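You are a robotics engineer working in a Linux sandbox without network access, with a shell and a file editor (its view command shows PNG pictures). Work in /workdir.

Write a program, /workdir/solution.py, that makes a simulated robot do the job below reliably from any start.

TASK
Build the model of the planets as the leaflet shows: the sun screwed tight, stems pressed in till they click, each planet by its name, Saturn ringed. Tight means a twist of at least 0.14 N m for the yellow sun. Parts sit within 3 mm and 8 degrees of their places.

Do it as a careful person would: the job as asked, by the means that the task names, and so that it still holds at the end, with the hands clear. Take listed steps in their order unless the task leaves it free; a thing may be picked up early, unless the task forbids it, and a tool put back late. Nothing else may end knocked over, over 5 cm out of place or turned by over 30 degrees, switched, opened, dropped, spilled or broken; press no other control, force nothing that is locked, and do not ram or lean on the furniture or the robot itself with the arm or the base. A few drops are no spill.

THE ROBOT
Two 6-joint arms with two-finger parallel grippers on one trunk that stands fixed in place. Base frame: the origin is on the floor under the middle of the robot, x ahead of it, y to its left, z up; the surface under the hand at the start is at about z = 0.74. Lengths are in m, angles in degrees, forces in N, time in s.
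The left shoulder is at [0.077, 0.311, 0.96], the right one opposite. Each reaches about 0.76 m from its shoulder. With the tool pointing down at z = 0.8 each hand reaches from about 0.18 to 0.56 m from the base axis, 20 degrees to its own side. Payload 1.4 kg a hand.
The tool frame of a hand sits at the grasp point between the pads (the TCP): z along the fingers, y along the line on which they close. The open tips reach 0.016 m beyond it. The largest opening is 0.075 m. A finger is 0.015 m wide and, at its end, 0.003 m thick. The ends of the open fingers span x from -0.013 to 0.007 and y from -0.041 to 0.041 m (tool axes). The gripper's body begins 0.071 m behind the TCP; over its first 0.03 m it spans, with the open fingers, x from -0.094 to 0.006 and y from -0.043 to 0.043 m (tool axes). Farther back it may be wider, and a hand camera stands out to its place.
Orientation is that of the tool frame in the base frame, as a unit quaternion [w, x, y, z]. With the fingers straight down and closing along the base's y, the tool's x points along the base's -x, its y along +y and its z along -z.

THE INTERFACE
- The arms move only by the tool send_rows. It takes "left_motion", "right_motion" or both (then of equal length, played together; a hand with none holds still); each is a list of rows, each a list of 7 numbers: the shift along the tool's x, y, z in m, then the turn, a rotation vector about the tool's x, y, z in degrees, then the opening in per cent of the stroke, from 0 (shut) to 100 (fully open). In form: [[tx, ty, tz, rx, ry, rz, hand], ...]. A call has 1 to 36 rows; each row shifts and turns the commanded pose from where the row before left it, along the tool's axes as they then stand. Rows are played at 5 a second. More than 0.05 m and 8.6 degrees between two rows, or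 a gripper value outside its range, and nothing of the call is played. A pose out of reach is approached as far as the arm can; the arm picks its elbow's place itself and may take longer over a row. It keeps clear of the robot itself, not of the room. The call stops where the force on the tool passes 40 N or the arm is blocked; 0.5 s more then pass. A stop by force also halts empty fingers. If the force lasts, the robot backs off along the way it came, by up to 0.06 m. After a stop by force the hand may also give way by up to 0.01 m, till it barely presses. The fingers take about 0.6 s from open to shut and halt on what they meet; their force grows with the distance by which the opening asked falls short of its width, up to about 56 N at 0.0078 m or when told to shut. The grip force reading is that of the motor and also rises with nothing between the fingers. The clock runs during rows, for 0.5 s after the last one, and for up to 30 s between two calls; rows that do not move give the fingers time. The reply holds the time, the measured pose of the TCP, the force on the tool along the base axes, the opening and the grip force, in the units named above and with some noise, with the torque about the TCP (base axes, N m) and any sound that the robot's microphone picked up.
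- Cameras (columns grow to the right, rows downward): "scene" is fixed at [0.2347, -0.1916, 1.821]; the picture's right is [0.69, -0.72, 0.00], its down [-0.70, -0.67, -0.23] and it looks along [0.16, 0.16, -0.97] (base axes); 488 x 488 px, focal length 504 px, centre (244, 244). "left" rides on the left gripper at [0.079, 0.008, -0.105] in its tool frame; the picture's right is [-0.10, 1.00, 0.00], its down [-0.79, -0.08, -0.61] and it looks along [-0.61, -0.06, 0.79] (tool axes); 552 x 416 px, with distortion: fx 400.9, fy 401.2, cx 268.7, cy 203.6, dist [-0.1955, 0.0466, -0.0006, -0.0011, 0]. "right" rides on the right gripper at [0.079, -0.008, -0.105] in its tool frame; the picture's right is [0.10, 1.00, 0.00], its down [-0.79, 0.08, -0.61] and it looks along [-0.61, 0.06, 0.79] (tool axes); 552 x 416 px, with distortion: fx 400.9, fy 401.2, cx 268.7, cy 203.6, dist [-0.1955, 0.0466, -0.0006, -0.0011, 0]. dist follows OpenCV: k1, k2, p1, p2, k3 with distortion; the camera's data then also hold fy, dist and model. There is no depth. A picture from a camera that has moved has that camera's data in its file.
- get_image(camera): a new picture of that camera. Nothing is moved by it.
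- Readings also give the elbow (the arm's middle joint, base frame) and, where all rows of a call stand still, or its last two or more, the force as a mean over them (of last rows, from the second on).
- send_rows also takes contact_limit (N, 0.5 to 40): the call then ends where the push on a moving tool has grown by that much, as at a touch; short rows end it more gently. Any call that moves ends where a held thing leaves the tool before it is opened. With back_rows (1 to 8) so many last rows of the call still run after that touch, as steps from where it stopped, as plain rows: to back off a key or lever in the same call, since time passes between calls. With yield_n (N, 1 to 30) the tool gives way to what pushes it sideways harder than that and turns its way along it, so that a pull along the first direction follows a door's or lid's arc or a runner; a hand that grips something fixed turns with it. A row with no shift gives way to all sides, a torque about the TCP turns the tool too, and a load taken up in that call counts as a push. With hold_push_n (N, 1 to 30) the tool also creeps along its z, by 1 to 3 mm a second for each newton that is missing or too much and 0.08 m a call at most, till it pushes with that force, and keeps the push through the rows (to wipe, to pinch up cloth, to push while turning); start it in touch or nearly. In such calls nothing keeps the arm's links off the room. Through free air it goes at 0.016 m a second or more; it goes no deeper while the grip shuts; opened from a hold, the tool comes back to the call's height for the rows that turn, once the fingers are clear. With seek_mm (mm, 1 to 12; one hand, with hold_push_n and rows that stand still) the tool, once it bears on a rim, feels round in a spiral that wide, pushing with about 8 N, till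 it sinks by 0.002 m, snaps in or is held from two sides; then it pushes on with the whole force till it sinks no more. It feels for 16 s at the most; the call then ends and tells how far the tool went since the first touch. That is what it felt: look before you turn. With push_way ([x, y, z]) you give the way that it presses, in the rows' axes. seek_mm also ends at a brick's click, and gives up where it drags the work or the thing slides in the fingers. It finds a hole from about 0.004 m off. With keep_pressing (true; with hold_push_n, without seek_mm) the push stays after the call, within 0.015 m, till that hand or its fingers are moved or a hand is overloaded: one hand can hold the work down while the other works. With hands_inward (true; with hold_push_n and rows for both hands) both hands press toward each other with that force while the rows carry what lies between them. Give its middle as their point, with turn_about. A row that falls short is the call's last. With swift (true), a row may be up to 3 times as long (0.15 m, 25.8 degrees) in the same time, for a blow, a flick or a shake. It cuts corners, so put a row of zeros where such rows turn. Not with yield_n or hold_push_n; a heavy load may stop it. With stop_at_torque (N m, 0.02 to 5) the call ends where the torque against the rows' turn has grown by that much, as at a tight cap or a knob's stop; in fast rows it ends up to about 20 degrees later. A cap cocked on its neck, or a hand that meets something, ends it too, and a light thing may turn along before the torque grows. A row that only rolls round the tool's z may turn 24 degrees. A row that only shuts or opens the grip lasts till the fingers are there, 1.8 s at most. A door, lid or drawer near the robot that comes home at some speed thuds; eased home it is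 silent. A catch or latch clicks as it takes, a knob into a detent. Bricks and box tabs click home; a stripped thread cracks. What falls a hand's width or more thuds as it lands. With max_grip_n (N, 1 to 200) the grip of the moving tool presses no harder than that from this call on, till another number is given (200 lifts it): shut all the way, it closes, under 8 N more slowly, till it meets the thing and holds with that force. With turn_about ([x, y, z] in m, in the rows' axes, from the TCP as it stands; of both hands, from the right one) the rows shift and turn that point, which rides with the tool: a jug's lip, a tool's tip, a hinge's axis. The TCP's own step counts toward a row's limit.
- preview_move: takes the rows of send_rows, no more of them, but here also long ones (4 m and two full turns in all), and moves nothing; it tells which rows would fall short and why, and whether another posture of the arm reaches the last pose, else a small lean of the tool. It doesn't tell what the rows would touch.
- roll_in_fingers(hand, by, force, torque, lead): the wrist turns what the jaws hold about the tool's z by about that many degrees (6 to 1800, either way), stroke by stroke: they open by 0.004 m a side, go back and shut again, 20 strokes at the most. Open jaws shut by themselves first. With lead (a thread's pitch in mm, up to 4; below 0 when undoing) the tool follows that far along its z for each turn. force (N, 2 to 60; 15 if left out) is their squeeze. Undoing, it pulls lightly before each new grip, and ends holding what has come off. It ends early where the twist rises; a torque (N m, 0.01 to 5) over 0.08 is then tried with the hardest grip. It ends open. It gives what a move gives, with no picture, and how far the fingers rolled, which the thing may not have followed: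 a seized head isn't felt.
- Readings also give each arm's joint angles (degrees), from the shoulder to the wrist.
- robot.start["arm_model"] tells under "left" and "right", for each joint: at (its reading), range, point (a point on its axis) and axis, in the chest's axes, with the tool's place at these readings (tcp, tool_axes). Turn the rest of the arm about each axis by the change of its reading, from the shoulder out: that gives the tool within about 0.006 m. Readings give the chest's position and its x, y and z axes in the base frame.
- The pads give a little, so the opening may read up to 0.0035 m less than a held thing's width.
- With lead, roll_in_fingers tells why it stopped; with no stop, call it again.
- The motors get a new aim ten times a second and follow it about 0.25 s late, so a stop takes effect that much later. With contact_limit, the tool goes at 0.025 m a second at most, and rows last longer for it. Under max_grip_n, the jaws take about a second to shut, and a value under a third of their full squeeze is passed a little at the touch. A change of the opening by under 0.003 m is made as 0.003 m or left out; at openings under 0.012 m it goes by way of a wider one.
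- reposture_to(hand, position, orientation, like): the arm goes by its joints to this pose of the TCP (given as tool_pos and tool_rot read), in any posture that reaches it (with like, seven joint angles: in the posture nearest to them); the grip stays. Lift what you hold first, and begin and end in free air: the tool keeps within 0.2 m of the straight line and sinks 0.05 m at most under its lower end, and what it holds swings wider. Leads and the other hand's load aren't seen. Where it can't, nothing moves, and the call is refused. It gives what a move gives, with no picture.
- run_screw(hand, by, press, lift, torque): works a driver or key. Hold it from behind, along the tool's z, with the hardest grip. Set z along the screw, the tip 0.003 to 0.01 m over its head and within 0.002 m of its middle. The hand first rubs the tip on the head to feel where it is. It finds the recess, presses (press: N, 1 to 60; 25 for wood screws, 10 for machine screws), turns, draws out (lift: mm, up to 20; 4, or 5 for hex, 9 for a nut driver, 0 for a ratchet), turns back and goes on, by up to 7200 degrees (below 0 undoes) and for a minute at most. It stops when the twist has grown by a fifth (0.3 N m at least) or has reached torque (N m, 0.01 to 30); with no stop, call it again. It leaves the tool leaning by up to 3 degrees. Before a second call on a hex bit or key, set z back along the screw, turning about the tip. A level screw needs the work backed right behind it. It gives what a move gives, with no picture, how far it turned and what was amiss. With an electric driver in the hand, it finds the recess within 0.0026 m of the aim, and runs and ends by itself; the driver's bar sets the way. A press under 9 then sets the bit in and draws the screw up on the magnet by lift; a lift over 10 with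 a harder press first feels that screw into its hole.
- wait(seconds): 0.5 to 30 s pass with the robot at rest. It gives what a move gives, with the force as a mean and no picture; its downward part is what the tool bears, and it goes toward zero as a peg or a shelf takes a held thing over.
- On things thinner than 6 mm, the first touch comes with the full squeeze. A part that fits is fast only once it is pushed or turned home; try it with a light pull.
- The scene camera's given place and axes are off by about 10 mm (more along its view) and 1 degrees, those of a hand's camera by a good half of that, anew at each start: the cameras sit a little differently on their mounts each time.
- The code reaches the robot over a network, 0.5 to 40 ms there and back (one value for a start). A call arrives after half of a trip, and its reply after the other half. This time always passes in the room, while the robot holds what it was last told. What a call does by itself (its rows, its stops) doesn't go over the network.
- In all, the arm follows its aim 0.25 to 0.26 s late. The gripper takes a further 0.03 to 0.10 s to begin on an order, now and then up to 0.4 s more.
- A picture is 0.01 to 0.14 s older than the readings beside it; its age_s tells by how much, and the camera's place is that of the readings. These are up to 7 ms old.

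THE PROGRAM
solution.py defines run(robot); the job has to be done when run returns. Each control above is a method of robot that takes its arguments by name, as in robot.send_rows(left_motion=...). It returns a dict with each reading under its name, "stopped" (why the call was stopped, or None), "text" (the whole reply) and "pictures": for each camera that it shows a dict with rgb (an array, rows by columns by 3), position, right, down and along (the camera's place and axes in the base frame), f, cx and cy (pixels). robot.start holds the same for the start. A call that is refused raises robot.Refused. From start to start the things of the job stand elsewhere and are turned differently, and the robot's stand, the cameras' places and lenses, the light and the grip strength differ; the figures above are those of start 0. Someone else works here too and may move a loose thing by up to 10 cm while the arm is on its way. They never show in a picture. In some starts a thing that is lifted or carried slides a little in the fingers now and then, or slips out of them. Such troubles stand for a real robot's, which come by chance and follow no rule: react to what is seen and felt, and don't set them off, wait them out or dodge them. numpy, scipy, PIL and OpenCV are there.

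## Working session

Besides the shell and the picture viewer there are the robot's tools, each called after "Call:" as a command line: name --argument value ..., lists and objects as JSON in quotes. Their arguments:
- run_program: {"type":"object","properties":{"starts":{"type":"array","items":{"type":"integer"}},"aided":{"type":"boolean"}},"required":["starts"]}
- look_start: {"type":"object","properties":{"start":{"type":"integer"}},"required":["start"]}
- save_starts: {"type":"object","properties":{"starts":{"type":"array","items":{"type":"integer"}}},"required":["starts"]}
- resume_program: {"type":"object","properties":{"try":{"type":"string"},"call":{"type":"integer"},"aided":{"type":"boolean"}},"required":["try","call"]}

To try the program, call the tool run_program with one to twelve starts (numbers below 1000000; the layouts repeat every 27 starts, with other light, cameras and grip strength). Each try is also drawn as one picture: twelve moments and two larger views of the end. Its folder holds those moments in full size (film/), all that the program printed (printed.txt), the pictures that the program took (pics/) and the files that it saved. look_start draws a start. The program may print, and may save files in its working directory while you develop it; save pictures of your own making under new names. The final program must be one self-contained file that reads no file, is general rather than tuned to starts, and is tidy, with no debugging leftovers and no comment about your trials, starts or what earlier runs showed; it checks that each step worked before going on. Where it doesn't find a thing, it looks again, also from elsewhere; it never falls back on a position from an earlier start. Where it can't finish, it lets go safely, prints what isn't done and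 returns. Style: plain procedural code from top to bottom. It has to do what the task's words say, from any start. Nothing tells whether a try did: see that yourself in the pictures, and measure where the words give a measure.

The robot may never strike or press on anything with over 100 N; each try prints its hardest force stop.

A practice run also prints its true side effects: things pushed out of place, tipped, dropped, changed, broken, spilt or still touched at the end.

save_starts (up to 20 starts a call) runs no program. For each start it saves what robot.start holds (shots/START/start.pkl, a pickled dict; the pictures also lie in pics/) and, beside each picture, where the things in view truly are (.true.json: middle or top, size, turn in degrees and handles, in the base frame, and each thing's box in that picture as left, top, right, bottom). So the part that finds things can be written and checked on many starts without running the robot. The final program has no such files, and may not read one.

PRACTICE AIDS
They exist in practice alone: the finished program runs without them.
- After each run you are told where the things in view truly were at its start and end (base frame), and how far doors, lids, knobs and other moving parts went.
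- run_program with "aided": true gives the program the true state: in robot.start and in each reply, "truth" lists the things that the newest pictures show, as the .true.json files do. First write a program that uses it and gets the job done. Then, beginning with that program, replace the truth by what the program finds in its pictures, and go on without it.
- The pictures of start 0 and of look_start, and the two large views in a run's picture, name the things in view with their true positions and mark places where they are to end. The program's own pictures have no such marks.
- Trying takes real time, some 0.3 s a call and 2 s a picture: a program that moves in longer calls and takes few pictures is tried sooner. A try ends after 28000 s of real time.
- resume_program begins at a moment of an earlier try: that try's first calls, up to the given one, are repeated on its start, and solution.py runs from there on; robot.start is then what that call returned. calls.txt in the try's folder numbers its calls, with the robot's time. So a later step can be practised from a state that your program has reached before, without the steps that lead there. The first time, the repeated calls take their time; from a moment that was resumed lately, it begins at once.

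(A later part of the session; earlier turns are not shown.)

```bash
cd /workdir/dev; cat m7_build.py m8_begin.py m6_drag.py
```

```text
# ------------------------------------------------------------------- building

def on_board(part):
    return floor_at(middle_of(part)) == BOARD_TOP


def next_part(kind):
    """The part of this kind that is to be built in next: first one that is in the way, last one that lies loose."""
    if still_needed(kind) > 0:
        with suppress(Failed):
            search(kind)
    parts = [part for part in S.parts if part.kind == kind and part.state in ('racked', 'loose')]
    if not parts:
        raise Failed(f'the {kind} part was not found')
    S.wanted = min(parts, key=lambda part: (not on_board(part), part.state == 'loose'))
    return S.wanted


def fetch(kind, target, seat_height):
    """Take a part of this kind and carry it to a place over its seat on `target`; returns the hand."""
    part = next_part(kind)
    if kind in STEM_BODY and part.state == 'loose' and on_board(part):
        use('left')
        lay_out('left', part)
        part = next_part(kind)
    if kind in STEM_BODY and part.state == 'loose':
        stand_up(part)
        part = next_part(kind)
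    hand, tool = plan_transfer(part, target.frame[:3, 3] + seat_height * UP, target)
    use(hand)
    take(hand, part, tool, gaps_for(part), 20 if kind == 'ring' else 200)
    watch(hand)
    bring(hand, target, seat_height)
    return hand


def shows(view, part):
    """Whether this view, which tells distances less well than directions, shows the part in its place."""
    doubt = 0.0015 if see_board(view) else 0.0035
    probe = new_part(part.kind, part.frame, 0.03, doubt, 'placed')
    if not track(view, probe):
        return False
    off, ray = (probe.frame - part.frame)[:3, 3], unit((part.frame - view.camera)[:3, 3])
    return norm(off - 0.65 * (off @ ray) * ray) < 2 * doubt and lean_of(probe.frame) < 7


def confirm(hand, name, views=()):
    """Check in these views, or else in new ones, that this part is in its place; forget it if it isn't."""
    part = S.placed[name]
    close = close_views(hand, middle_of(part), radial(hand, middle_of(part)) + np.array([0, 50, -50, 95, -95]))
    wide = views_of(hand, (middle_of(part) + S.board[:3, 3]) / 2, [(0, 10, 0.28), (60, 10, 0.28), (-60, 10, 0.28)])
    if not any(shows(view, part) for view in chain(views, close, wide)):
        forget(S.placed.pop(name))
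        raise Failed(f'{name} is not in its place')


def leave(hand, name, spot):
    """Let go of the held part at this spot of the board, lift the hand and check that the part stays."""
    S.placed[name] = pin(let_go(hand), spot)
    rise(hand, 0.035)
    confirm(hand, name, [look(hand)])


def set_stem(name, kind):
    target = pin(new_part('hole', np.eye(4)), hole_of(name))
    hand = fetch(kind, target, 0)
    insert(hand, target, 0, 0.0065)
    if not press_home(hand):
        raise Failed(f'the stem for {name} did not click')
    leave(hand, name + ' stem', hole_of(name))


def set_planet(name):
    stem = S.placed[name + ' stem']
    hand = fetch(name, stem, spot_of(name)[2])
    insert(hand, stem, stem.shape.top, 0.0055)
    seat_part(hand, stem, stem.shape.top, 0.0065, [(8, 0), (8, 2), (12, 0), (16, 0)])
    leave(hand, name, spot_of(name))


def set_ring():
    saturn = S.placed['Saturn']
    hand = fetch('ring', saturn, 0.002)
    hover(hand, saturn, 0.008)
    steer(hand, saturn, 0.006)
    seat_part(hand, saturn, 0, -0.0015, [(2.5, 0), (3, 1.5), (4, 2)])
    leave(hand, 'ring', spot_of('ring'))


def set_sun():
    post = S.placed['post']
    hand = fetch('sun', post, SUN_LOOSE)
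    insert(hand, post, post.shape.top, 0.0028)
    seat_part(hand, post, post.shape.top, 0.0033, [(5, 0), (5, 2)])
    leave(hand, 'loose sun', spot_of('sun'))


# ----------------------------------------------------------- screwing the sun

def round_sun(hand, sun, roll):
    """The pose of the upright hand round the sun."""
    centre = sun.frame[:3, 3]
    return tool_pose(centre, radial(hand, centre) + roll, 0, (PAD_MIDDLE, 0, 0.004))


def free_rolls(hand, sun):
    """The rolls of the longest clockwise stroke that this hand can make round the sun."""
    rolls = np.arange(105, -106, -15)
    tools = [round_sun(hand, sun, roll) for roll in rolls]
    strokes, count = ndimage.label([reachable(hand, tool, 6) and not near_trunk(tool) for tool in tools])
    return max((rolls[strokes == stroke] for stroke in range(1, count + 1)), key=len, default=[])


def roll_round(hand, sun, first, last, rest=0):
    """Roll the hand about the sun's axis; returns the torque against a clockwise turn."""
    rolls = np.linspace(first, last, 2 + int(abs(last - first) / 6.5))
    reads = [read_pose(hand, round_sun(hand, sun, roll)) for roll in rolls]
    if not follow_on(hand, reads, rest) or np.degrees(norm(rotvec(inverse(reads[-1]) @ reading(hand)))) > 20:
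        raise Failed('the hand was stopped at the sun')
    return S.reply[hand + '_ft_torque'][2]


def measure_sun(hand, sun):
    """Bring the sun's height on its post up to date from a new view."""
    view = look(hand)
    probe = new_part('sun', sun.frame, 0.01, 0.003, 'placed')
    before = sun.frame[:3, 3]
    if see_board(view) and track(view, probe):
        height = place(inverse(S.board), probe.frame[:3, 3])[2]
        pin(sun, POST + np.clip(height, SUN_TIGHT, SUN_LOOSE) * UP)
    if norm(sun.frame[:3, 3] - before) > 0.015:
        raise Failed('the sun is not where it was')


def take_sun(hand, sun, first, last, force):
    """Roll the open hand back from `first` to `last` and shut it on the sun, pressing a little."""
    roll_round(hand, sun, first, last, 1)
    measure_sun(hand, sun)
    settle(hand, round_sun(hand, sun, last), 0.0012)
    grip(hand, 0, force)
    if abs(gap_now(hand) - 2 * sun.shape.radius) > 0.005:
        raise Failed('the sun was missed')
    nudge(hand, -0.002 * UP)


def release_sun(hand):
    relax(hand)
    grip(hand, 0.072)


def turn_sun(hand, sun, first, last, step, limit):
    """Turn the held sun step by step till the torque passes the limit. Returns the last roll and the torques."""
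    roll, torques = first, []
    while abs(last - roll) > 0.5 and max(torques, default=0) < limit:
        start, roll = roll, roll + np.clip(last - roll, -step, step)
        torques.append(roll_round(hand, sun, start, roll, 2 * (step < 5)))
    release_sun(hand)
    return roll, torques


def screw_sun():
    """Run the sun down in a grip that slips at its seat, then tighten it to twice the torque asked."""
    fresh = 'loose sun' not in S.placed
    if fresh:
        set_sun()
    sun = S.placed['loose sun']
    hand = max(HANDS, key=lambda hand: min(joint_room(hand, round_sun(hand, sun, roll)) for roll in (-60, 0, 60)))
    rolls = free_rolls(hand, sun)
    if len(rolls) < 5:
        raise Failed('the sun lies out of reach')
    first, last = rolls[0], rolls[-1]
    use(hand)
    if not fresh:
        confirm(hand, 'loose sun')
    come_to(hand, sun, round_sun(hand, sun, first), 0.072, 0.05)
    pin(sun, sun.spot)
    roll, running = first, [0.07] * 3
    for _ in range(4800 // (first - last)):
        take_sun(hand, sun, roll, first, 8)
        free = np.median(running)
        roll, torques = turn_sun(hand, sun, first, last, 30, free + 0.12)
        running += torques
        if torques[-1] < free + 0.12:
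            continue
        start = max(roll, last + 55)
        take_sun(hand, sun, roll, start, 25)
        if sun.spot[2] > SUN_TIGHT + 0.003:
            roll = turn_sun(hand, sun, start, first, first - last, np.inf)[0]
            continue
        roll, torques = turn_sun(hand, sun, start, start - 45, 1.2, free + 0.28)
        if torques[-1] >= free + 0.28:
            rise(hand, 0.05)
            S.placed['sun'] = pin(S.placed.pop('loose sun'), POST + SUN_TIGHT * UP)
            return
    raise Failed('the sun did not come tight')


# -------------------------------------------------------------------- the job

PATIENCE = 6000


def begin(robot):
    S.robot, S.reply, S.heard = robot, robot.start, ''
    S.command = {hand: reading(hand) for hand in HANDS}
    S.opening = {hand: STROKE for hand in HANDS}
    S.held = {hand: None for hand in HANDS}
    S.errors = {hand: np.zeros(len(ERROR_SPREAD)) for hand in HANDS}
    S.mount, S.cast = {}, {}
    for hand in HANDS:
        picture = robot.start['pictures'][hand]
        u, _, v = np.linalg.svd(np.array([picture['right'], picture['down'], picture['along']]).T)
        S.mount[hand] = inverse(reading(hand)) @ pose(u @ v, picture['position'])
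    S.views, S.sightings, S.fingertips, S.epoch = [], [], {}, 0
    S.board, S.board_seen_from, S.tray = flat_pose(0.46, 0.07, 0), None, None
    S.placed = {'post': pin(new_part('post', np.eye(4)), POST)}
    S.parts, S.last_seen, S.wanted, S.setbacks, S.hand = [], {}, None, 0, 'left'


def survey_with(hand):
    """Views of the board and of this hand's half of the table. The first time, they calibrate the hand."""
    use(hand)
    S.opening[hand] = STROKE
    if hand in S.fingertips:
        S.views.append(find_board(hand))
    else:
        calibrate(hand)
    views = list(survey(hand))
    S.views += views
    if hand not in S.fingertips:
        S.fingertips[hand] = views[0], fingertip_pixels([view for view in S.views if view.hand == hand])
        fit_errors()
    return views


def take_stock():
    """Find the board and the parts that are not built in, and map the table."""
    for part in [part for part in S.parts if part.state != 'placed']:
        forget(part)
    S.bare, S.low, S.seen = np.zeros((3, *GRID.shape[:2]), bool)
    right, left = survey_with('right'), survey_with('left')
    S.parts = [pin(S.placed['post'], POST)] + [part for part in S.parts if part.kind != 'post']
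    close, kinds = find_tray(left), ['sun', 'ring', *ROWS, *HOLES]
    for kind in kinds:
        for _ in range(still_needed(kind)):
            if kind in HOLES:
                adopt(right, kind)
            elif kind in ROWS or not adopt(close, kind):
                adopt(close + left, kind)
    for view in S.views + close:
        chart(view)
    S.views.clear()
    for kind in kinds:
        with suppress(Failed):
            for _ in range(still_needed(kind)):
                search(kind)


def set_aside(hand):
    """Put what the hand holds where it can be taken again: a stem in its rack or on the table,
    anything else back where it was."""
    part = S.held[hand]
    if part.kind not in STEM_BODY:
        return release_at(hand, tool_over(hand, part.taken_at, heading_of(part.taken_with)), [0.01, 0])
    if lean_of(part.frame) < 20 and not slanted(part):
        try:
            tool = tool_now(hand)
            return put_in_rack(hand, empty_rack_hole(hand, part.kind, tilt_of(tool), (tool - part.frame)[2, 3]))
        except Failed:
            rise(hand, 0.04)
    put_down(hand, [0, 90, -90])


def free_hands():
    """Lift the hands clear, and empty them."""
    for hand in HANDS:
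        relax(hand)
        if S.held[hand] is not None and gap_now(hand) < 0.003:
            forget(let_go(hand))
        if S.held[hand] is None:
            grip(hand, max(S.opening[hand], gap_now(hand) + 0.012))
        rise(hand, 0.04 * (tool_now(hand)[2, 3] < 0.88))
        if S.held[hand] is not None:
            set_aside(hand)


def out_of_time():
    return S.reply['t'] > PATIENCE


def persist(step, *arguments):
    """Do a step. After a setback look anew, in turn for its part and at everything, and try again."""
    for attempt in range(8):
        try:
            if attempt:
                free_hands()
                if S.wanted is not None and S.wanted.state == 'loose':
                    forget(S.wanted)
                if attempt % 2 == 0 and step is not take_stock:
                    take_stock()
                    bring_board_near()
            step(*arguments)
            return True
        except (Failed, S.robot.Refused, ValueError) as setback:
            S.setbacks += 1
            print('Setback:', setback)
            if attempt and out_of_time():
                break
    return False


def leaflet():
    """The leaflet's steps in their order: what each one places, on what, and how."""
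    yield 'sun', 'post', screw_sun
    for kind, names in ROWS.items():
        for name in names:
            yield name + ' stem', 'post', set_stem, name, kind
    for name in ROWS['long']:
        yield name, name + ' stem', set_planet, name
    yield 'ring', 'Saturn', set_ring
    for name in ROWS['short']:
        yield name, name + ' stem', set_planet, name


def inspect():
    """Look the model over once more; parts that are not in their places are forgotten."""
    hand = 'right'
    use(hand)
    S.opening[hand] = STROKE
    views = list(views_of(hand, S.board[:3, 3], [(0, 15, 0.3), (45, 15, 0.28), (-45, 15, 0.28)]))
    for name in ('ring', *HOLES):
        if name in S.placed:
            confirm(hand, name, views)


def undone():
    return [name for name, *_ in leaflet() if name not in S.placed]


def leave_table():
    free_hands()
    for hand in HANDS:
        park(hand)


def run(robot):
    begin(robot)
    if persist(take_stock):
        persist(bring_board_near)
        for _ in range(2):
            for name, base, *step in leaflet():
                if name not in S.placed and base in S.placed and not out_of_time() and not persist(*step):
                    persist(free_hands)
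            persist(inspect)
            if not undone():
                break
    if not persist(leave_table):
        print('The hands could not be cleared.')
    print('Not done: ' + ', '.join(undone()) if undone() else 'The model is built.')
# ------------------------------------------------- drawing the board into reach

TRAIL = 0.31


def board_points(posts, yaws, points):
    """Where these points of the board lie for each place of its post and each yaw."""
    along, across = level(yaws)[..., None, :2], level(yaws + 90)[..., None, :2]
    return posts[..., None, :] + (points[:, :1] - POST[0]) * along + points[:, 1:2] * across


def awkwardness(posts, yaws):
    """How badly the holes and the post lie for the two hands."""
    spots = board_points(posts, yaws, np.array(list(HOLES.values()) + [POST[:2]]))
    left, right = [norm(spots - shoulder(hand)[:2]) for hand in HANDS]
    nearer = np.minimum(left, right)[..., -1:]
    excess = np.concatenate([left[..., :-1] - 0.51, right[..., :-1] - 0.52, 2 * (right[..., :-1] - 0.59),
                             3 * (left[..., -1:] - 0.53), 3 * (nearer - 0.445), 12 * (nearer - 0.463),
                             2 * (0.285 - spots[..., :-1, 0]), 2 * (0.24 - spots[..., -1:, 0]),
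                             0.24 - left, 0.24 - right], -1)
    return 100 * norm(np.maximum(excess, 0))


def trailing_turn(strokes, yaws):
    """By how many degrees the board turns when its post is moved by this much."""
    return -np.degrees((strokes[..., :2] * level(yaws + 90)[..., :2]).sum(-1) / TRAIL)


def plan_drag(price):
    """The first stroke of the best way for the post, behind which the board trails;
    None where no way is worth this price a stroke."""
    heights = ground()
    for part in S.parts:
        if part.state != 'placed':
            heights[cells_of(place(part.frame, part.shape.skin))] = CLUTTER_TOP
    heights[beyond(flattened(S.board), BOARD_HALF) < 0.008] = TABLE
    free = np.float32(ndimage.distance_transform_edt(heights < TABLE + 0.002) * CELL)
    sides = np.linspace(-1, 1, 19)
    edge = BOARD_HALF * np.vstack([np.c_[sides, side + 0 * sides] for side in (-1, 1)]
                                  + [np.c_[side + 0 * sides, sides][2:-2:2] for side in (-1, 1)])
    strokes = np.vstack([length * level(np.arange(0, 360, 22.5)) for length in (0.045, 0.09)])
    posts, yaws = place(S.board, POST)[None, :2], np.array([bearing(S.board[:3, 0])])
    best, plan = awkwardness(posts, yaws)[0] - 1, None
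    costs, firsts, visited = np.zeros(1), np.arange(len(strokes))[None], [-1]
    for _ in range(8):
        steps = np.tile(strokes[:, :2] / 3, (len(posts), 1))
        posts, yaws, costs = [np.repeat(column, len(strokes), 0) for column in (posts, yaws, costs + price)]
        for _ in range(3):
            posts, yaws = posts + steps, yaws + trailing_turn(steps, yaws)
            room = free[cells_of(board_points(posts, yaws, edge))].min(1)
            costs += 60 * np.maximum(0.016 - room, 0) + 20 * (room < 0.0055)
        costs += 20 * (posts[:, 0] < 0.235) + 20 * (norm(np.abs(posts) - shoulder('left')[:2]) > 0.6)
        totals, firsts = costs + awkwardness(posts, yaws), firsts.ravel()
        if totals.min() < best:
            best, plan = totals.min(), strokes[firsts[totals.argmin()]]
        order = np.argsort(costs)
        cells, index = np.unique((np.round(np.c_[posts / 0.025, yaws / 7]) @ [1e6, 1e3, 1])[order], return_index=True)
        kept = order[index][~np.isin(cells, visited) & (costs[order[index]] + price < best)]
        kept, visited = kept[np.argsort(totals[kept])[:1200]], np.r_[visited, cells]
        if not len(kept):
            break
        posts, yaws, costs, firsts = posts[kept], yaws[kept], costs[kept], np.repeat(firsts[kept], len(strokes))
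    return plan


def trailing(stroke):
    """The motions of the board, one after the other, while its post is moved by this stroke."""
    post, yaw, turn = place(S.board, POST), bearing(S.board[:3, 0]), 0
    count = 1 + int(norm(stroke) / 0.008)
    for step in range(1, count + 1):
        turn += trailing_turn(stroke / count, yaw + turn)
        yield shifted(turned(np.eye(4), np.radians(turn) * UP, post), stroke * step / count)


def drag_post(stroke):
    """Take the post, or the sun that is screwed to it, and move it by this stroke."""
    post, motions = S.placed['post'], list(trailing(stroke))
    handle, height, ahead, gaps = ((S.placed['sun'], 0, 0.004, (0.054, 0.072)) if 'sun' in S.placed
                                   else (post, 0.019, 0.011, (0.014, 0.04)))
    point, held, maps = place(handle.frame, height * UP), [PAD_MIDDLE, 0, ahead], room_maps(post, handle)
    plans = []
    for hand in HANDS:
        for tilt in range(0, 56, 5):
            tools = [tool for tool in all_round(hand, point, tilt, held)[6:-6]
                     if joint_room(hand, shifted(motions[-1] @ tool, 0.2 * stroke)) > 5
                     and clearances(motions[-1] @ tool, gaps[:1], maps)[0] > 0]
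            cost, tool = best_pose(hand, tools, gaps, maps, point)
            plans.append((cost + 8 * (hand != S.hand), hand, tool))
    _, hand, tool = min(plans, key=lambda plan: plan[0])
    if tool is None:
        raise Failed('the board lies out of reach')
    use(hand)
    come_to(hand, handle, tool, gaps[1], 0.04)
    grip(hand, 0)
    start = tool_now(hand)
    free = follow_on(hand, [read_pose(hand, motion @ start) for motion in [np.eye(4)] + motions])
    for _ in range(2):
        lag = (motions[-1] @ start - tool_now(hand))[:3, 3]
        free = free and nudge(hand, np.clip(lag, -0.02, 0.02), 0.008)
    relax(hand)
    set_board(flattened(tool_now(hand) @ inverse(start) @ S.board), None)
    grip(hand, gaps[1])
    rise(hand, 0.04)
    S.opening[hand] = STROKE
    chart(find_board(hand))


def bring_board_near():
    """Draw the board to where the hands reach its holes well. The sun, if it served as
    the handle, is then to be tightened again."""
    for count in range(15):
        stroke = None if 'loose sun' in S.placed else plan_drag(0.7 + 0.3 * max(count - 7, 0) + 6 * ('sun' in S.placed))
        if stroke is None:
            break
        drag_post(stroke)
    if count and 'sun' in S.placed:
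        S.placed['loose sun'] = S.placed.pop('sun')
```

```bash
cd /workdir; cat dev/fl.sh dev/lg.sh; dev/fl.sh 059_start248 14 | cut -c1-220 | head -70; echo; dev/fl.sh 059_start257 14 | cut -c1-220| head -40; echo; dev/fl.sh 059_start251 16 | cut -c1-220| head -40
```

```text
#!/bin/bash
# fl.sh run [before] [pattern] [width]: lines before each failure
grep -v -E "nudge|^checkp" /workdir/runs/$1/log.txt | grep -B${2:-3} "FAILED.*$3" | sed -e "s/{'max_grip_n': \([0-9]*\)} stop: None/grip\1/" -e 's/  */ /g' -e 's/ \[\]$//' | cut -c1-${4:-150}
#!/bin/bash
# lg.sh run t0 t1 [width]: log lines between two sim times
awk -v a=$2 -v b=$3 '{ if (match($0,/^\[[0-9]+/)) t=substr($0,2,RLENGTH-1)+0; if (t>=a && t<=b) print }' /workdir/runs/$1/log.txt | grep -v -E 'nudge|^checkpoint' | sed -e "s/{'max_grip_n': \([0-9]*\)} stop: None/grip\1/" -e 's/ \[\]$//' -e "s/\['hardest press.*//" -e 's/ lead \[.*//' | cut -c1-${4:-170}
[1000 c726] v165 short/loose ok q0.64 s1.00 at[409.9 353.4 752.5] d[-2.9 -0.1 0. ] lean91.9 intool[-1.9 19.8 36.3]
[1000 c726] v166 short/loose ok q0.39 s1.00 at[410.3 352.8 752.7] d[ 0.7 0.1 -0.1] lean91.9 intool[-10.9 15.5 32.2]
[1000 c726] v167 short/loose ok q0.73 s1.00 at[409.4 352.2 752.5] d[-0.6 -1. 0.2] lean90.5 intool[ -0.2 -19.3 33.5]
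[1000 c726] v168 short/loose ok q0.74 s1.00 at[409.2 353.6 752.7] d[ 1.3 0.7 -0.2] lean90.7 intool[ 12.2 -14.9 32.7]
[1000 c726] v164 short/loose ok q0.62 s1.00 at[438. 350.5 757.9] d[ 5. 0.8 -4.8] lean90.5 intool[ -1.3 -10.2 30. ]
[1000 c726] v165 short/loose ok q0.50 s1.00 at[439.5 351.5 759.2] d[-0.8 -1.6 -1.3] lean87.8 intool[ 2.6 -9.6 29.8]
[1000 c726] v166 short/loose ok q0.41 s1.00 at[441.9 351. 759.6] d[ 1.7 -1.7 -0.4] lean89.4 intool[ 8.7 -9.3 25.5]
[1000 c726] v167 short/loose FAIL q0.00 s1.00 at[441.9 351. 759.6] d[0. 0. 0.] lean89.4 intool[-4.3 13.1 26.6]
[1000 c726] v168 short/loose FAIL q0.00 s1.00 at[441.9 351. 759.6] d[0. 0. 0.] lean89.4 intool[-8.5 10.5 25.9]
[1007 c727] travel l [421.3 351.3 816.3] head3 tilt0 room40
[1007 c728] v169 short/loose ok q0.62 s1.00 at[410. 353.4 751.8] d[-0.8 -0.3 -0.6] lean90.6 intool[15.3 5. 64.6]
[1010 c732] v170 short/loose ok q0.41 s1.00 at[409.5 352.1 752.3] d[ 0.6 -1.3 -0.5] lean90.5 intool[14.5 2.3 34.8]
[1014 c736] l grip200 F [0.1, -0.5, 0.6] gap 0.0175 tool [421.3 349.6 766.8] tilt-0.1 cmd-read [ 1.5 -2.5 1.7]
[1020 c737] l grip20 F [-0.6, -0.2, 1.8] gap 0.0155 tool [421.4 349.9 767.5] tilt-0.3 cmd-read [ 1.4 -2.8 1. ]
[1020 c738] FAILED the short part was missed take<take<lay_out<take_lying<stand_up
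--
[1059 c759] v174 short/loose ok q0.53 s1.00 at[436.7 353.7 753.9] d[0.9 0.6 3.8] lean97.1 intool[-8.2 13.1 33.2]
[1059 c759] v175 short/loose ok q0.55 s1.00 at[438.8 350.6 755.6] d[ 1.8 -3.2 -1.6] lean92.0 intool[ -5.7 -15.1 33.4]
[1059 c759] v176 short/loose ok q0.52 s1.00 at[437.7 350.5 754.9] d[0.1 1.1 0.7] lean91.5 intool[ 1.2 -17.2 33.8]
[1059 c759] v177 short/loose ok q0.41 s1.00 at[438.1 351.6 754.6] d[-0.7 -0.9 0.3] lean91.5 intool[ 10.5 -13.2 32.2]
[1059 c759] v173 short/loose ok q0.42 s1.00 at[409.4 350.6 752.2] d[-0.8 1.2 0.2] lean80.9 intool[ -0.9 -17.1 38.5]
[1059 c759] v174 short/loose ok q0.71 s1.00 at[409.2 352. 751.1] d[1.3 0.5 1.1] lean84.0 intool[ 5.2 -11. 36. ]
[1059 c759] v175 short/loose ok q0.66 s1.00 at[410.3 351.8 751. ] d[-0.3 -1.1 0.1] lean89.0 intool[ 6.5 10.6 38. ]
[1059 c759] v176 short/loose ok q0.72 s1.00 at[409.8 351.7 751.9] d[ 0.1 0.5 -0.9] lean89.7 intool[-1.1 10.6 36.9]
[1059 c759] v177 short/loose ok q0.40 s1.00 at[409.5 352.7 752.3] d[-0.9 -0.3 -0.4] lean89.8 intool[-5.8 10.3 34.7]
[1069 c760] travel l [421.5 352.6 816.3] head-0 tilt0 room39
[1069 c761] v178 short/loose ok q0.76 s1.00 at[409.8 350.6 752.4] d[-0.3 -2.1 -1.4] lean89.6 intool[10.5 -4.5 65.2]
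[1071 c764] v179 short/loose ok q0.49 s1.00 at[409.1 350.3 752.8] d[ 0.6 -0.2 -0.4] lean89.8 intool[11.5 0. 34.4]
[1075 c768] l grip200 F [1.6, 0.6, -1.2] gap 0.017 tool [419.2 350.5 766.5] tilt-0.3 cmd-read [0.1 1.7 2.6]
[1082 c771] l grip20 F [2.3, -0.7, 0.2] gap 0.0152 tool [420.4 350.4 767.8] tilt-0.2 cmd-read [1.5 2.5 3.3]
[1083 c772] FAILED the short part was missed take<take<lay_out<take_lying<stand_up

[1214 c923] v201 short/loose ok q0.61 s1.00 at[416.8 377.5 747.6] d[-0.5 -0.4 -0.3] lean87.6 intool[-5.4 14.8 39. ]
[1214 c923] v202 short/loose ok q0.58 s1.00 at[417.1 378.3 747.6] d[-0.7 0.2 -0.1] lean88.9 intool[-10.2 -13.4 39.2]
[1214 c923] v203 short/loose ok q0.69 s1.00 at[417. 376.9 747.1] d[1.4 0. 0.6] lean89.0 intool[ -1.6 -15.2 39.5]
[1214 c923] v204 short/loose ok q0.72 s1.00 at[417.3 378.8 746.9] d[-1.6 -1.2 0.2] lean88.9 intool[ 4.8 -14.5 41.3]
[1214 c923] v200 short/loose ok q0.54 s1.00 at[387.7 382.2 754.6] d[ 5.9 2. -0.4] lean92.8 intool[ 6.7 -11.8 31.3]
[1214 c923] v201 short/loose FAIL q0.32 s1.00 at[387.7 382.2 754.6] d[0. 0. 0.] lean92.8 intool[12.2 -8.8 31.7]
[1214 c923] v202 short/loose ok q0.47 s1.00 at[388.1 378.6 749.3] d[ 2.9 -2.2 5.3] lean91.4 intool[ 5.1 11.2 37.3]
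[1214 c923] v203 short/loose ok q0.57 s1.00 at[389. 378.5 747.6] d[ 0. -0.9 1.7] lean91.5 intool[-2.1 12.8 38.8]
[1214 c923] v204 short/loose ok q0.60 s1.00 at[388.6 377.3 750.7] d[ 0.9 0.9 -3.1] lean91.4 intool[-7.1 11.7 37.4]
[1225 c925] travel l [368.4 381.5 805.3] head-3 tilt0 room49
[1225 c926] v205 short/loose ok q0.78 s1.00 at[416.6 376.9 747.7] d[ 0.6 -2. -2.1] lean89.1 intool[-46.6 -3.7 57.3]
[1227 c929] v206 short/loose ok q0.85 s1.00 at[415.2 376.6 749. ] d[ 1.3 -0.4 -1.2] lean88.8 intool[-47.1 -1. 28.1]
[1231 c933] l grip200 F [0.9, 0.3, 0.5] gap 0.0104 tool [365.8 379.8 758.1] tilt0.2 cmd-read [-2.2 -1.9 1.8]
[1232 c934] l grip20 F [0.7, 0.1, -0.1] gap 0.0 tool [365.6 379.2 757.8] tilt0.2 cmd-read [-2. -1.3 2.1]
[1233 c935] FAILED the short part was missed take<take<lay_out<take_lying<stand_up

[1370 c1049] v246 ring/held q0.77/0.74/0.46/0.25!/0.26! s0.71 d[ 0. -0.1 0.1] lean0.6 intool[-3.2 -0.2 10.1] gap0.057
[1370 c1049] v246 Saturn/placed ok q0.83 s0.50 at[437.5 53.8 839.1] d[0.1 0.6 0.1] lean0.0 intool[ 5. -0.3 24.2]
[1373 c1053] v247 ring/held q0.65/0.63/0.43/0.28!/0.24! s0.55 d[-0.1 -0. 0. ] lean0.6 intool[-3.3 -0.3 10.1] gap0.057
[1373 c1053] v247 Saturn/placed ok q0.91 s0.55 at[437.5 53.6 839.4] d[-0. 0.7 -0. ] lean0.1 intool[ 2.5 -0.2 19.4]
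[1376 c1056] push2.5/0 off [-2.2 1.7 -1.6] lean0.7 F [-0.6, -0.8, 0.6] T [0.0, 0.01, 0.02] lead [-0.2 0.9 0.3 1.5 -0.3 0.2]
[1376 c1057] v248 ring/held q0.52/0.51/0.77/0.22!/0.26! s0.88 d[-0.2 -0. 0.4] lean1.6 intool[-3.5 -0.3 10.5] gap0.057
[1376 c1057] v248 Saturn/placed ok q0.44 s1.00 at[437.3 53.8 839.4] d[-0.4 0.4 0.1] lean0.0 intool[-5.2 -0.4 11.7]
[1378 c1058] SEAT ring [-0.4 -0. -2. ] ('planet ring', [0.447, 0.06, 0.838], 1)
[1379 c1059] l grip200 F [1.9, -0.1, 0.3] gap 0.0721 tool [430.2 58.5 846.6] tilt30.1 cmd-read [-2.5 2.8 -6. ]
[1380 c1061] v249 ring/placed ok q0.63 s1.00 at[435.7 54.2 841.3] d[ 2.2 0.7 -0.5] lean0.3 intool[ 7. -0.1 33.5]
[1380 c1061] shows ring 249 True
[1380 c1061] DONE set_ring 47 s, wall 1434
[1392 c1064] travel r [ 485.6 -258.3 812.8] head6 tilt15 room56
[1392 c1065] v250 Mercury/loose ok q0.90 s1.00 at[ 490.1 -257.3 752.8] d[1.5 0.6 0.3] lean0.0 intool[ 7.3 0.2 57.7]
[1396 c1070] v251 Mercury/loose ok q0.79 s1.00 at[ 490. -258.7 753.8] d[ 0.1 -1.4 -1. ] lean0.0 intool[-0.5 -1.5 27. ]
[1403 c1078] r grip200 F [-1.8, -0.6, -0.4] gap 0.0241 tool [ 485.5 -259.9 771.9] tilt15.4 cmd-read [-1.7 -1.2 -3.9]
[1407 c1084] FAILED the fingers did not get down to the Mercury part take<take<fetch<set_planet<traced
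```

```bash
cd /workdir; awk '{ if (match($0,/^\[[0-9]+/)) t=substr($0,2,RLENGTH-1)+0; if (t>=1380 && t<=1460) print }' runs/059_start251/log.txt | cut -c1-210 | head -70; cat dev/ov.py | head -40
```

```text
[1380 c1061] v249 ring/placed ok q0.63 s1.00 at[435.7 54.2 841.3] d[ 2.2 0.7 -0.5] lean0.3 intool[ 7. -0.1 33.5]
[1380 c1061] shows ring 249 True
[1380 c1061] DONE set_ring 47 s, wall 1434
checkpoint set_ring call 1061 t 1380.3
[1392 c1064] travel r [ 485.6 -258.3 812.8] head6 tilt15 room56
[1392 c1065] v250 Mercury/loose ok q0.90 s1.00 at[ 490.1 -257.3 752.8] d[1.5 0.6 0.3] lean0.0 intool[ 7.3 0.2 57.7]
[1396 c1070] v251 Mercury/loose ok q0.79 s1.00 at[ 490. -258.7 753.8] d[ 0.1 -1.4 -1. ] lean0.0 intool[-0.5 -1.5 27. ]
[1403 c1078] r {'max_grip_n': 200} stop: None F [-1.8, -0.6, -0.4] gap 0.0241 tool [ 485.5 -259.9 771.9] tilt15.4 cmd-read [-1.7 -1.2 -3.9] []
[1407 c1084] FAILED the fingers did not get down to the Mercury part take<take<fetch<set_planet<traced
[1409 c1086] l {'max_grip_n': 200} stop: None F [-0.1, -0.4, -1.1] gap 0.075 tool [272.7 459.2 950.6] tilt5.5 cmd-read [-0.4 0.3 -0.4] []
[1412 c1089] r {'max_grip_n': 200} stop: None F [-2.2, -0.8, -0.9] gap 0.0361 tool [ 486.1 -258.9 773. ] tilt15.1 cmd-read [-1.4 -0.2 -1.9] []
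[1419 c1093] travel r [ 484.6 -258.7 811.7] head6 tilt15 room56
[1419 c1094] v253 Mercury/loose ok q0.92 s1.00 at[ 490.1 -258.7 753.2] d[ 0.4 -0.5 -0.8] lean0.0 intool[10.8 -0. 61.2]
[1422 c1097] v254 Mercury/loose ok q0.81 s1.00 at[ 489.9 -259.4 754.2] d[-0. -0.7 -1. ] lean0.0 intool[ 2.6 0.2 28.3]
[1424 c1100] r {'max_grip_n': 200} stop: None F [0.4, -0.2, 1.0] gap 0.0243 tool [ 484.1 -260.8 763.6] tilt15.1 cmd-read [ 0.8 0.5 -4.9] []
[1427 c1103] r {'max_grip_n': 200} stop: None F [-2.8, -0.1, 1.6] gap 0.0174 tool [ 484.7 -259.4 763.6] tilt14.9 cmd-read [-0.1 0.8 -5.1] []
[1430 c1105] TOOK Mercury right tilt15 room62
[1430 c1106] v255 Mercury/held q0.97 s0.60 d[-0.1 0.2 0.9] lean0.8 intool[-2.7 0.2 11.3] gap0.0174
[1434 c1107] travel r [245.5 -91.1 925. ] head48 tilt0 room27
[1434 c1108] v256 Mercury/held q0.74/0.75/0.78/0.39!/0.36! s0.56 d[ 0. -0.  0.1] lean14.5 intool[-2.7 0.2 11.5] gap0.0174
[1437 c1110] travel r [289.1 -42.4 855.3] head48 tilt15 room56
[1437 c1111] v257 Mercury/held q0.82/0.85/0.33!/0.27! s0.58 d[-0.2 -0.1 0.3] lean0.1 intool[-2.9 0.2 11.7] gap0.0174
[1437 c1111] v257 short/placed ok q0.69 s1.00 at[289.3 -37.2 761.4] d[ 0.3 -0.2 0.1] lean0.0 intool[19.  4.5 92. ]
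[1439 c1113] v258 Mercury/held q0.89 s0.58 d[-0.1 -0.  0.1] lean0.3 intool[-3.  0.1 11.8] gap0.0174
[1439 c1113] v258 short/placed ok q0.64 s1.00 at[289.3 -37.6 761.4] d[ 0.2 -0.2 0.1] lean0.0 intool[16.5 -0.7 81.1]
[1441 c1115] v259 Mercury/held q0.89 s0.58 d[-0. 0. 0.] lean0.2 intool[-3.  0.1 11.9] gap0.0174
[1441 c1115] v259 short/placed ok q0.66 s1.00 at[289.2 -37.7 761.4] d[ 0.3 -0.1 0.1] lean0.0 intool[12.1 -1.9 65.8]
[1442 c1116]   nudge [ 0.6 -1.2 -2. ] off [-0.4 0.7 8.6] F [0.7, 1.0, 2.6]
[1442 c1117]   nudge [ 0.2 -0.4 -2. ] off [-0.9 0.  6.7] F [0.2, 0.6, 1.1]
[1443 c1118]   nudge [ 0.5 -0. -2. ] off [-0.6 0.3 5. ] F [-0.2, 1.8, 1.5]
[1443 c1119] v260 Mercury/held q0.82/0.82/0.85/0.38! s0.58 d[-0. 0. 0.] lean0.2 intool[-3.  0.2 11.9] gap0.0174
[1443 c1119] v260 short/placed ok q0.66 s0.85 at[290.1 -38.8 761.6] d[ 0.3 -0.1 0.1] lean0.1 intool[ 9.8 -1.9 60.5]
[1444 c1120]   nudge [ 0.9 -0.8 -2. ] off [-1.1 1.7 3.2] F [-0.4, 0.6, 1.1]
[1445 c1121]   nudge [ 0.6 -1.  0. ] off [0.1 1. 3.1] F [-1.3, 0.3, 0.7]
[1446 c1122]   nudge [-0.1 -0.6 -2. ] off [ 0.1 -0.2 1.2] F [-0.3, 0.8, 0.6]
[1446 c1123] v261 Mercury/held q0.86/0.85 s0.58 d[-0.1 0.  0.1] lean0.2 intool[-3.1 0.2 12. ] gap0.0174
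[1446 c1123] v261 short/placed ok q0.62 s0.75 at[290.5 -39. 761.6] d[ 0.3 -0.1 0. ] lean0.1 intool[ 8.8 0. 57.1]
[1446 c1124]   nudge [ 0.1 -0.1 -2. ] off [ 0.2 0.2 -0.6] F [0.1, 0.8, 0.7]
[1448 c1125] push4/0 off [-0. -0.4 -2.8] lean0.3 F [-0.5, -0.1, 3.0] T [-0.05, 0.04, -0.01] lead [ 0.   1.7  0.8  0.6 -0.2 -0.1]  []
[1451 c1126] push5/1 off [ 0.1 0.8 -9.1] lean0.4 F [-0.8, 0.1, 0.5] T [-0.03, 0.01, 0.05] lead [ 0.   0.9  0.8  2.  -0.  -0. ]  []
[1451 c1127] v262 Mercury/held q0.89 s0.58 d[-0.1 0.  0.1] lean0.4 intool[-3.2 0.2 12.1] gap0.0174
[1451 c1127] v262 short/placed ok q0.68 s0.44 at[289.4 -39.2 761.3] d[ 0.4 -0.  0.2] lean0.0 intool[ 7.7 0.3 47.2]
[1451 c1127] sunk? True [ 1.3 1.1 -8.8] est [290.7 -38.1 798. ] true ('grey planet', [0.304, -0.033, 0.8], 2)
[1451 c1127] IN Mercury 14
[1453 c1128] push8/0 off [ 0.6  1.4 -10.2] lean0.5 F [-1.8, -1.7, 8.0] T [-0.03, 0.05, 0.05] lead [-0.   2.7  1.7  1.   0.1  0.1]  []
[1453 c1129] v263 Mercury/held q0.78/0.78/0.78/0.78/0.11! s0.56 d[-0. -0.  0.1] lean0.5 intool[-3.2 0.2 12.2] gap0.0174
[1453 c1129] v263 short/placed ok q0.51 s0.43 at[288.5 -39. 760.4] d[ 0.3 -0.  0.2] lean0.0 intool[ 7.7 0.4 46.7]
[1455 c1130] SEAT Mercury [ 1.9 2.2 -8.2] ('grey planet', [0.304, -0.033, 0.8], 2)
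[1456 c1131] r {'max_grip_n': 200} stop: None F [0.8, 0.7, 0.9] gap 0.0324 tool [286.9 -42.1 807.6] tilt14.9 cmd-read [-2.1 -1.1 -6.6] []
[1458 c1133] v264 Mercury/placed ok q0.90 s1.00 at[289.7 -37.8 799.7] d[ 0.3 -0.1 -0. ] lean0.0 intool[ 1.3 0.3 36.8]
[1458 c1133] shows Mercury 264 True
[1458 c1133] DONE set_planet_Mercury 77 s, wall 1526
checkpoint set_planet_Mercury call 1133 t 1457.6
# ov.py cols zoom run:n ... : views with the believed parts drawn in (as pickled with the view)
exec(open('/workdir/dev/off.py').read())
cols,z=int(sys.argv[1]),float(sys.argv[2]); ims=[]
for a in sys.argv[3:]:
    if ':' in a: run,a=a.split(':')
    d=pickle.load(open(f'/workdir/runs/{run}/v{int(a):03d}.pkl','rb')); vars(S).update(d['extra']); S.board=d['board']
    v=load(run,int(a),False); im=canvas(v,z)
    for p in getattr(S,'parts',[]):
        if p.state=='held': continue
        eye=place(inverse(p.frame),v.camera[:3,3])
        if place(inverse(v.camera),p.frame[:3,3])[2]>0.03: dots(im,v,place(p.frame,contours(p.shape,eye,16)[0]),z=z)
    pts=place(S.board,board_lines(np.zeros(3))[0][::3]); dots(im,v,pts[place(inverse(v.camera),pts)[:,2]>0.05],(0,255,0),z=z)
    im=im[::-1,::-1].copy(); cv2.putText(im,f"{run[4:]} {a} {d['hand'][0]} {d['who'][:30]}",(3,14),0,0.45,(0,0,255),1); ims.append(im)
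sheet(ims,cols,flip=False)
```

```bash
cd /workdir; sed -n 1064,1100p runs/059_start251/calls.txt | cut -c1-200; cat dev/xlog.py | head -150
```

```text
1064 1392.3 s send_rows
1065 1392.3 s get_image
1066 1393.8 s send_rows
1067 1394.5 s send_rows
1068 1395.2 s send_rows
1069 1395.9 s send_rows
1070 1395.9 s get_image
1071 1397.2 s send_rows
1072 1397.9 s send_rows
1073 1398.6 s send_rows
1074 1399.3 s send_rows
1075 1400.0 s send_rows
1076 1400.9 s send_rows
1077 1401.6 s send_rows
1078 1402.7 s send_rows
1079 1403.4 s send_rows
1080 1404.2 s send_rows
1081 1404.9 s send_rows
1082 1405.6 s send_rows
1083 1406.3 s send_rows
1084 1407.0 s send_rows
1085 1408.0 s send_rows
1086 1409.3 s send_rows
1087 1410.0 s send_rows
1088 1410.9 s send_rows
1089 1412.1 s send_rows
1090 1413.8 s send_rows
1091 1416.1 s send_rows
1092 1416.1 s get_image
1093 1419.4 s send_rows
1094 1419.4 s get_image
1095 1420.8 s send_rows
1096 1421.6 s send_rows
1097 1421.6 s get_image
1098 1422.6 s send_rows
1099 1423.3 s send_rows
1100 1424.4 s send_rows
_nudge=nudge
def nudge(h,shift,*a,**o):
    r=_nudge(h,shift,*a,**o)
    if S.held[h] is not None and hasattr(S,'tgt'): _log('  nudge',_mm(shift),'off',_mm(-miss_of(h,*S.tgt)),'F',S.reply[h+'_ft_force'])
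    return r
_insert=insert
def insert(hand,target,rim,depth):
    S.tgt=target,rim; t0=S.reply['t']; _insert(hand,target,rim,depth); _log('IN',S.held[hand].kind,round(S.reply['t']-t0))
_push=push
def push(h,b,f,sway=0):
    r=_push(h,b,f,sway); st(f'push{f}/{sway}',h,S.tgt[0],S.tgt[1]-S.held[h].shape.bottom); return r
_gauge=gauge
def gauge(h,t,r):
    m=miss_of(h,t,r); x=_gauge(h,t,r); _log('gauge',_mm(-m),'felt',_mm(S.felt),x); return x
_has_sunk=has_sunk
def has_sunk(h,t,r,d,o):
    x=_has_sunk(h,t,r,d,o); _log('sunk?',x,_mm(-miss_of(h,t,r)),'est',_mm(middle_of(carry(h))),'true',_true(carry(h))); return x
def _true(p):
    c=[t for t in (_RAW[1] or []) if isinstance(t,dict) and 'centre' in t]
    t=min(c,key=lambda t:norm(np.array(t['centre'])-middle_of(p)),default=None)
    return t and (t['name'],t['centre'],t['tilt'])
```

```bash
cd /workdir; ls runs/059_start251 | head -5; ls runs/059_start251 | grep v25; python3 dev/ov.py 2 1.3 059_start251:250 251 252 254
```

```text
calls.txt
ck_bring_board_near.pkl
ck_inspect.pkl
ck_leave_table.pkl
ck_screw_sun.pkl
v250.pkl
v251.pkl
v252.pkl
v253.pkl
v254.pkl
v255.pkl
v256.pkl
v257.pkl
v258.pkl
v259.pkl
```

View /workdir/tmp/a.png

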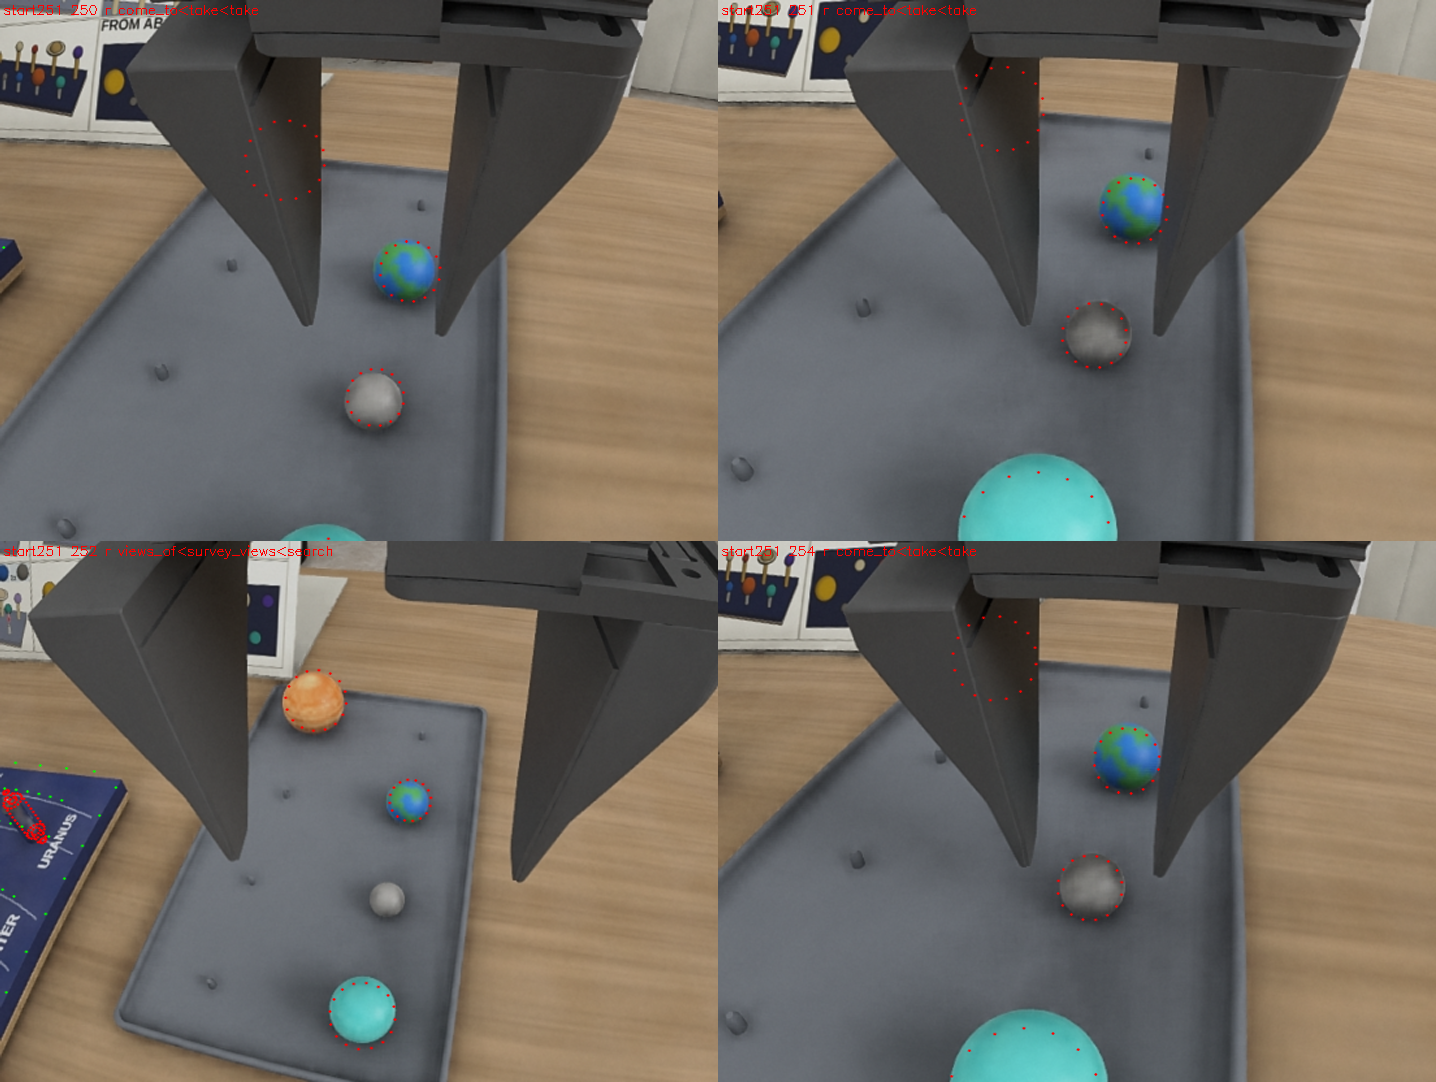

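```bash
cd /workdir; dev/lg.sh 059_start248 1083 1200 | grep -v "short/loose" | head -40; echo; dev/lg.sh 059_start257 1233 1310 | grep -v "short/loose" | head -30; for r in runs/0[45]*; do s=${r##*start}; if [ -f $r/log.txt ]; then n=$(grep -c "FAILED.*missed" $r/log.txt); m=$(grep -c "FAILED.*did not get down" $r/log.txt); if [ $n -gt 0 -o $m -gt 0 ]; then echo $r layout $((s%27)) missed $n notdown $m; fi; fi; done
```

```text
[1083 c772] FAILED the short part was missed take<take<lay_out<take_lying<stand_up
[1086 c774] l grip200 F [0.3, -0.1, -0.1] gap 0.0272 tool [420.8 349.6 767.4] tilt-0.0 cmd-read [-0.4 0.8 0.4]
[1089 c777] r grip200 F [1.0, 0.4, 0.4] gap 0.075 tool [ 271.6 -464.4 946.5] tilt5.1 cmd-read [0.1 1. 0.4]
[1166 c827] v200 long/racked FAIL q0.31 s1.00 at[430.5 460.1 757. ] d[0. 0. 0.] lean0.0 intool[-10.  18.4 132.5]
[1166 c827] v201 long/racked FAIL q0.15 s1.00 at[430.5 460.1 757. ] d[0. 0. 0.] lean0.0 intool[-30.9 44. 132.6]
[1166 c827] v202 long/racked FAIL q0.27 s0.43 at[430.5 460.1 757. ] d[0. 0. 0.] lean0.0 intool[-62.1 55.8 133.8]
[1166 c827] v200 long/racked FAIL q0.33 s1.00 at[475.5 460.5 757. ] d[0. 0. 0.] lean0.0 intool[-52.7 32.5 132.5]
[1166 c827] v201 long/racked FAIL q0.16 s1.00 at[475.5 460.5 757. ] d[0. 0. 0.] lean0.0 intool[-74.1 31.5 132.5]
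[1166 c827] v202 long/racked FAIL q0.17 s1.00 at[475.5 460.5 757. ] d[0. 0. 0.] lean0.0 intool[-90.2 20.6 133.7]
[1166 c827] v200 long/racked FAIL q0.25 s1.00 at[520.5 461. 757. ] d[0. 0. 0.] lean0.0 intool[-95.4 46.6 132.6]
[1166 c827] v201 long/racked FAIL q0.17 s1.00 at[520.5 461. 757. ] d[0. 0. 0.] lean0.0 intool[-117.3  18.9 132.3]
[1166 c827] v202 long/racked FAIL q0.19 s1.00 at[520.5 461. 757. ] d[0. 0. 0.] lean0.0 intool[-118.2 -14.5 133.6]
[1166 c827] v200 long/racked FAIL q0.22 s0.64 at[565.5 461.5 757. ] d[0. 0. 0.] lean0.0 intool[-138.1  60.7 132.6]
[1166 c827] v201 long/racked FAIL q0.21 s1.00 at[565.5 461.5 757. ] d[0. 0. 0.] lean0.0 intool[-160.5  6.3 132.1]
[1166 c827] v202 long/racked FAIL q0.26 s1.00 at[565.5 461.5 757. ] d[0. 0. 0.] lean0.0 intool[-146.3 -49.7 133.5]
[1166 c827] v200 short/racked FAIL q0.18 s1.00 at[425.7 388.7 757. ] d[0. 0. 0.] lean0.0 intool[-27. -51. 133.]
[1166 c827] v201 short/racked FAIL q0.27 s1.00 at[425.7 388.7 757. ] d[0. 0. 0.] lean0.0 intool[ -5.6 -22.8 133. ]
[1166 c827] v202 short/racked FAIL q0.14 s1.00 at[425.7 388.7 757. ] d[0. 0. 0.] lean0.0 intool[ -2.9 15.7 134. ]
[1166 c827] v200 short/racked FAIL q0.20 s1.00 at[470.7 389.2 757. ] d[0. 0. 0.] lean0.0 intool[-69.7 -36.9 133.1]
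[1166 c827] v201 short/racked FAIL q0.30 s1.00 at[470.7 389.2 757. ] d[0. 0. 0.] lean0.0 intool[-48.8 -35.4 132.8]
[1166 c827] v202 short/racked FAIL q0.13 s1.00 at[470.7 389.2 757. ] d[0. 0. 0.] lean0.0 intool[-31. -19.5 133.9]
[1166 c827] v200 short/racked FAIL q0.26 s1.00 at[515.7 389.7 757. ] d[0. 0. 0.] lean0.0 intool[-112.5 -22.8 133.1]
[1166 c827] v201 short/racked FAIL q0.29 s1.00 at[515.7 389.7 757. ] d[0. 0. 0.] lean0.0 intool[-92.1 -48. 132.6]
[1166 c827] v202 short/racked FAIL q0.18 s1.00 at[515.7 389.7 757. ] d[0. 0. 0.] lean0.0 intool[-59.1 -54.6 133.8]
[1166 c827] v200 short/racked FAIL q0.09 s1.00 at[560.7 390.2 757. ] d[0. 0. 0.] lean0.0 intool[-155.2  -8.7 133.2]
[1166 c827] v201 short/racked FAIL q0.16 s1.00 at[560.7 390.2 757. ] d[0. 0. 0.] lean0.0 intool[-135.3 -60.5 132.4]
[1166 c827] v202 short/racked FAIL q0.00 s0.00 at[560.7 390.2 757. ] d[0. 0. 0.] lean0.0 intool[-87.2 -89.8 133.7]
[1195 c831] board [348.2 100.6 760.7] -66.4 parts post[295 222 760] long[367 169 790] long[389 119 791] long[417  54 791] long[446 -12 791] short[280 156 776] short[301 1

[1233 c935] FAILED the short part was missed take<take<lay_out<take_lying<stand_up
[1235 c937] l grip200 F [0.6, -0.5, 1.5] gap 0.0119 tool [365.5 375.8 757.9] tilt0.2 cmd-read [0.2 3.5 0. ]
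[1239 c940] r grip200 F [-0.6, -0.7, 0.1] gap 0.075 tool [ 275.5 -456.8 950.1] tilt5.0 cmd-read [-5.2 -2.8 0.2]
[1246 c945] travel l [419.1 434.2 790.6] head20 tilt0 room42
[1254 c947] travel l [398.1 379.8 787.4] head-93 tilt0 room16
[1257 c949] travel l [397.6 379.7 787.4] head-63 tilt0 room46
[1265 c951] travel l [397.5 377.9 787.4] head57 tilt0 room50
[1269 c953] travel l [398. 377.8 787.4] head87 tilt0 room52
[1273 c955] travel l [398.5 377.9 787.4] head117 tilt0 room24
[1273 c956] v209 racks True [420. 433. 757.4] d [-0.1 -1.6 0.4]
[1273 c956] v210 racks True [420.4 433.8 758.2] d [0.4 0.8 0.9]
[1273 c956] v211 racks True [420.3 433.1 759.1] d [-0. -0.7 0.8]
[1273 c956] v212 racks True [420.2 433.2 759.8] d [-0.1 0.1 0.7]
[1273 c956] v213 racks True [420.2 432.8 759.4] d [ 0. -0.4 -0.4]
[1282 c957] travel l [425.3 374.5 805.3] head-3 tilt0 room41
[1291 c968] l grip200 F [-1.1, -0.9, 0.0] gap 0.0104 tool [423.1 372.3 757.8] tilt-0.4 cmd-read [ 0.7 0.2 -1.2]
[1295 c973] l grip20 F [1.9, 0.2, 3.6] gap 0.005 tool [425.3 373.8 757. ] tilt-0.2 cmd-read [ 3.4 -0.7 -5.9]
[1298 c975] TOOK short left tilt0 room47
[1304 c977] travel l [340.9 301.7 772.1] head-85 tilt0 room38
[1307 c979] l grip200 F [-1.4, 1.0, 1.7] gap 0.0199 tool [343.2 302.1 757.6] tilt0.0 cmd-read [-2.3 -0.3 -0.5]
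runs/043_start113 layout 5 missed 1 notdown 0
runs/043_start120 layout 12 missed 1 notdown 0
runs/043_start128 layout 20 missed 1 notdown 0
runs/044_start135 layout 0 missed 0 notdown 1
runs/044_start137 layout 2 missed 1 notdown 0
runs/050_start175 layout 13 missed 0 notdown 3
runs/050_start176 layout 14 missed 1 notdown 0
runs/050_start177 layout 15 missed 0 notdown 2
runs/052_start177 layout 15 missed 1 notdown 0
runs/052_start181 layout 19 missed 0 notdown 1
runs/054_start190 layout 1 missed 1 notdown 0
runs/056_start201 layout 12 missed 0 notdown 1
runs/056_start205 layout 16 missed 0 notdown 1
runs/058_start226 layout 10 missed 0 notdown 1
runs/059_start248 layout 5 missed 2 notdown 0
runs/059_start251 layout 8 missed 0 notdown 1
runs/059_start257 layout 14 missed 1 notdown 0
```

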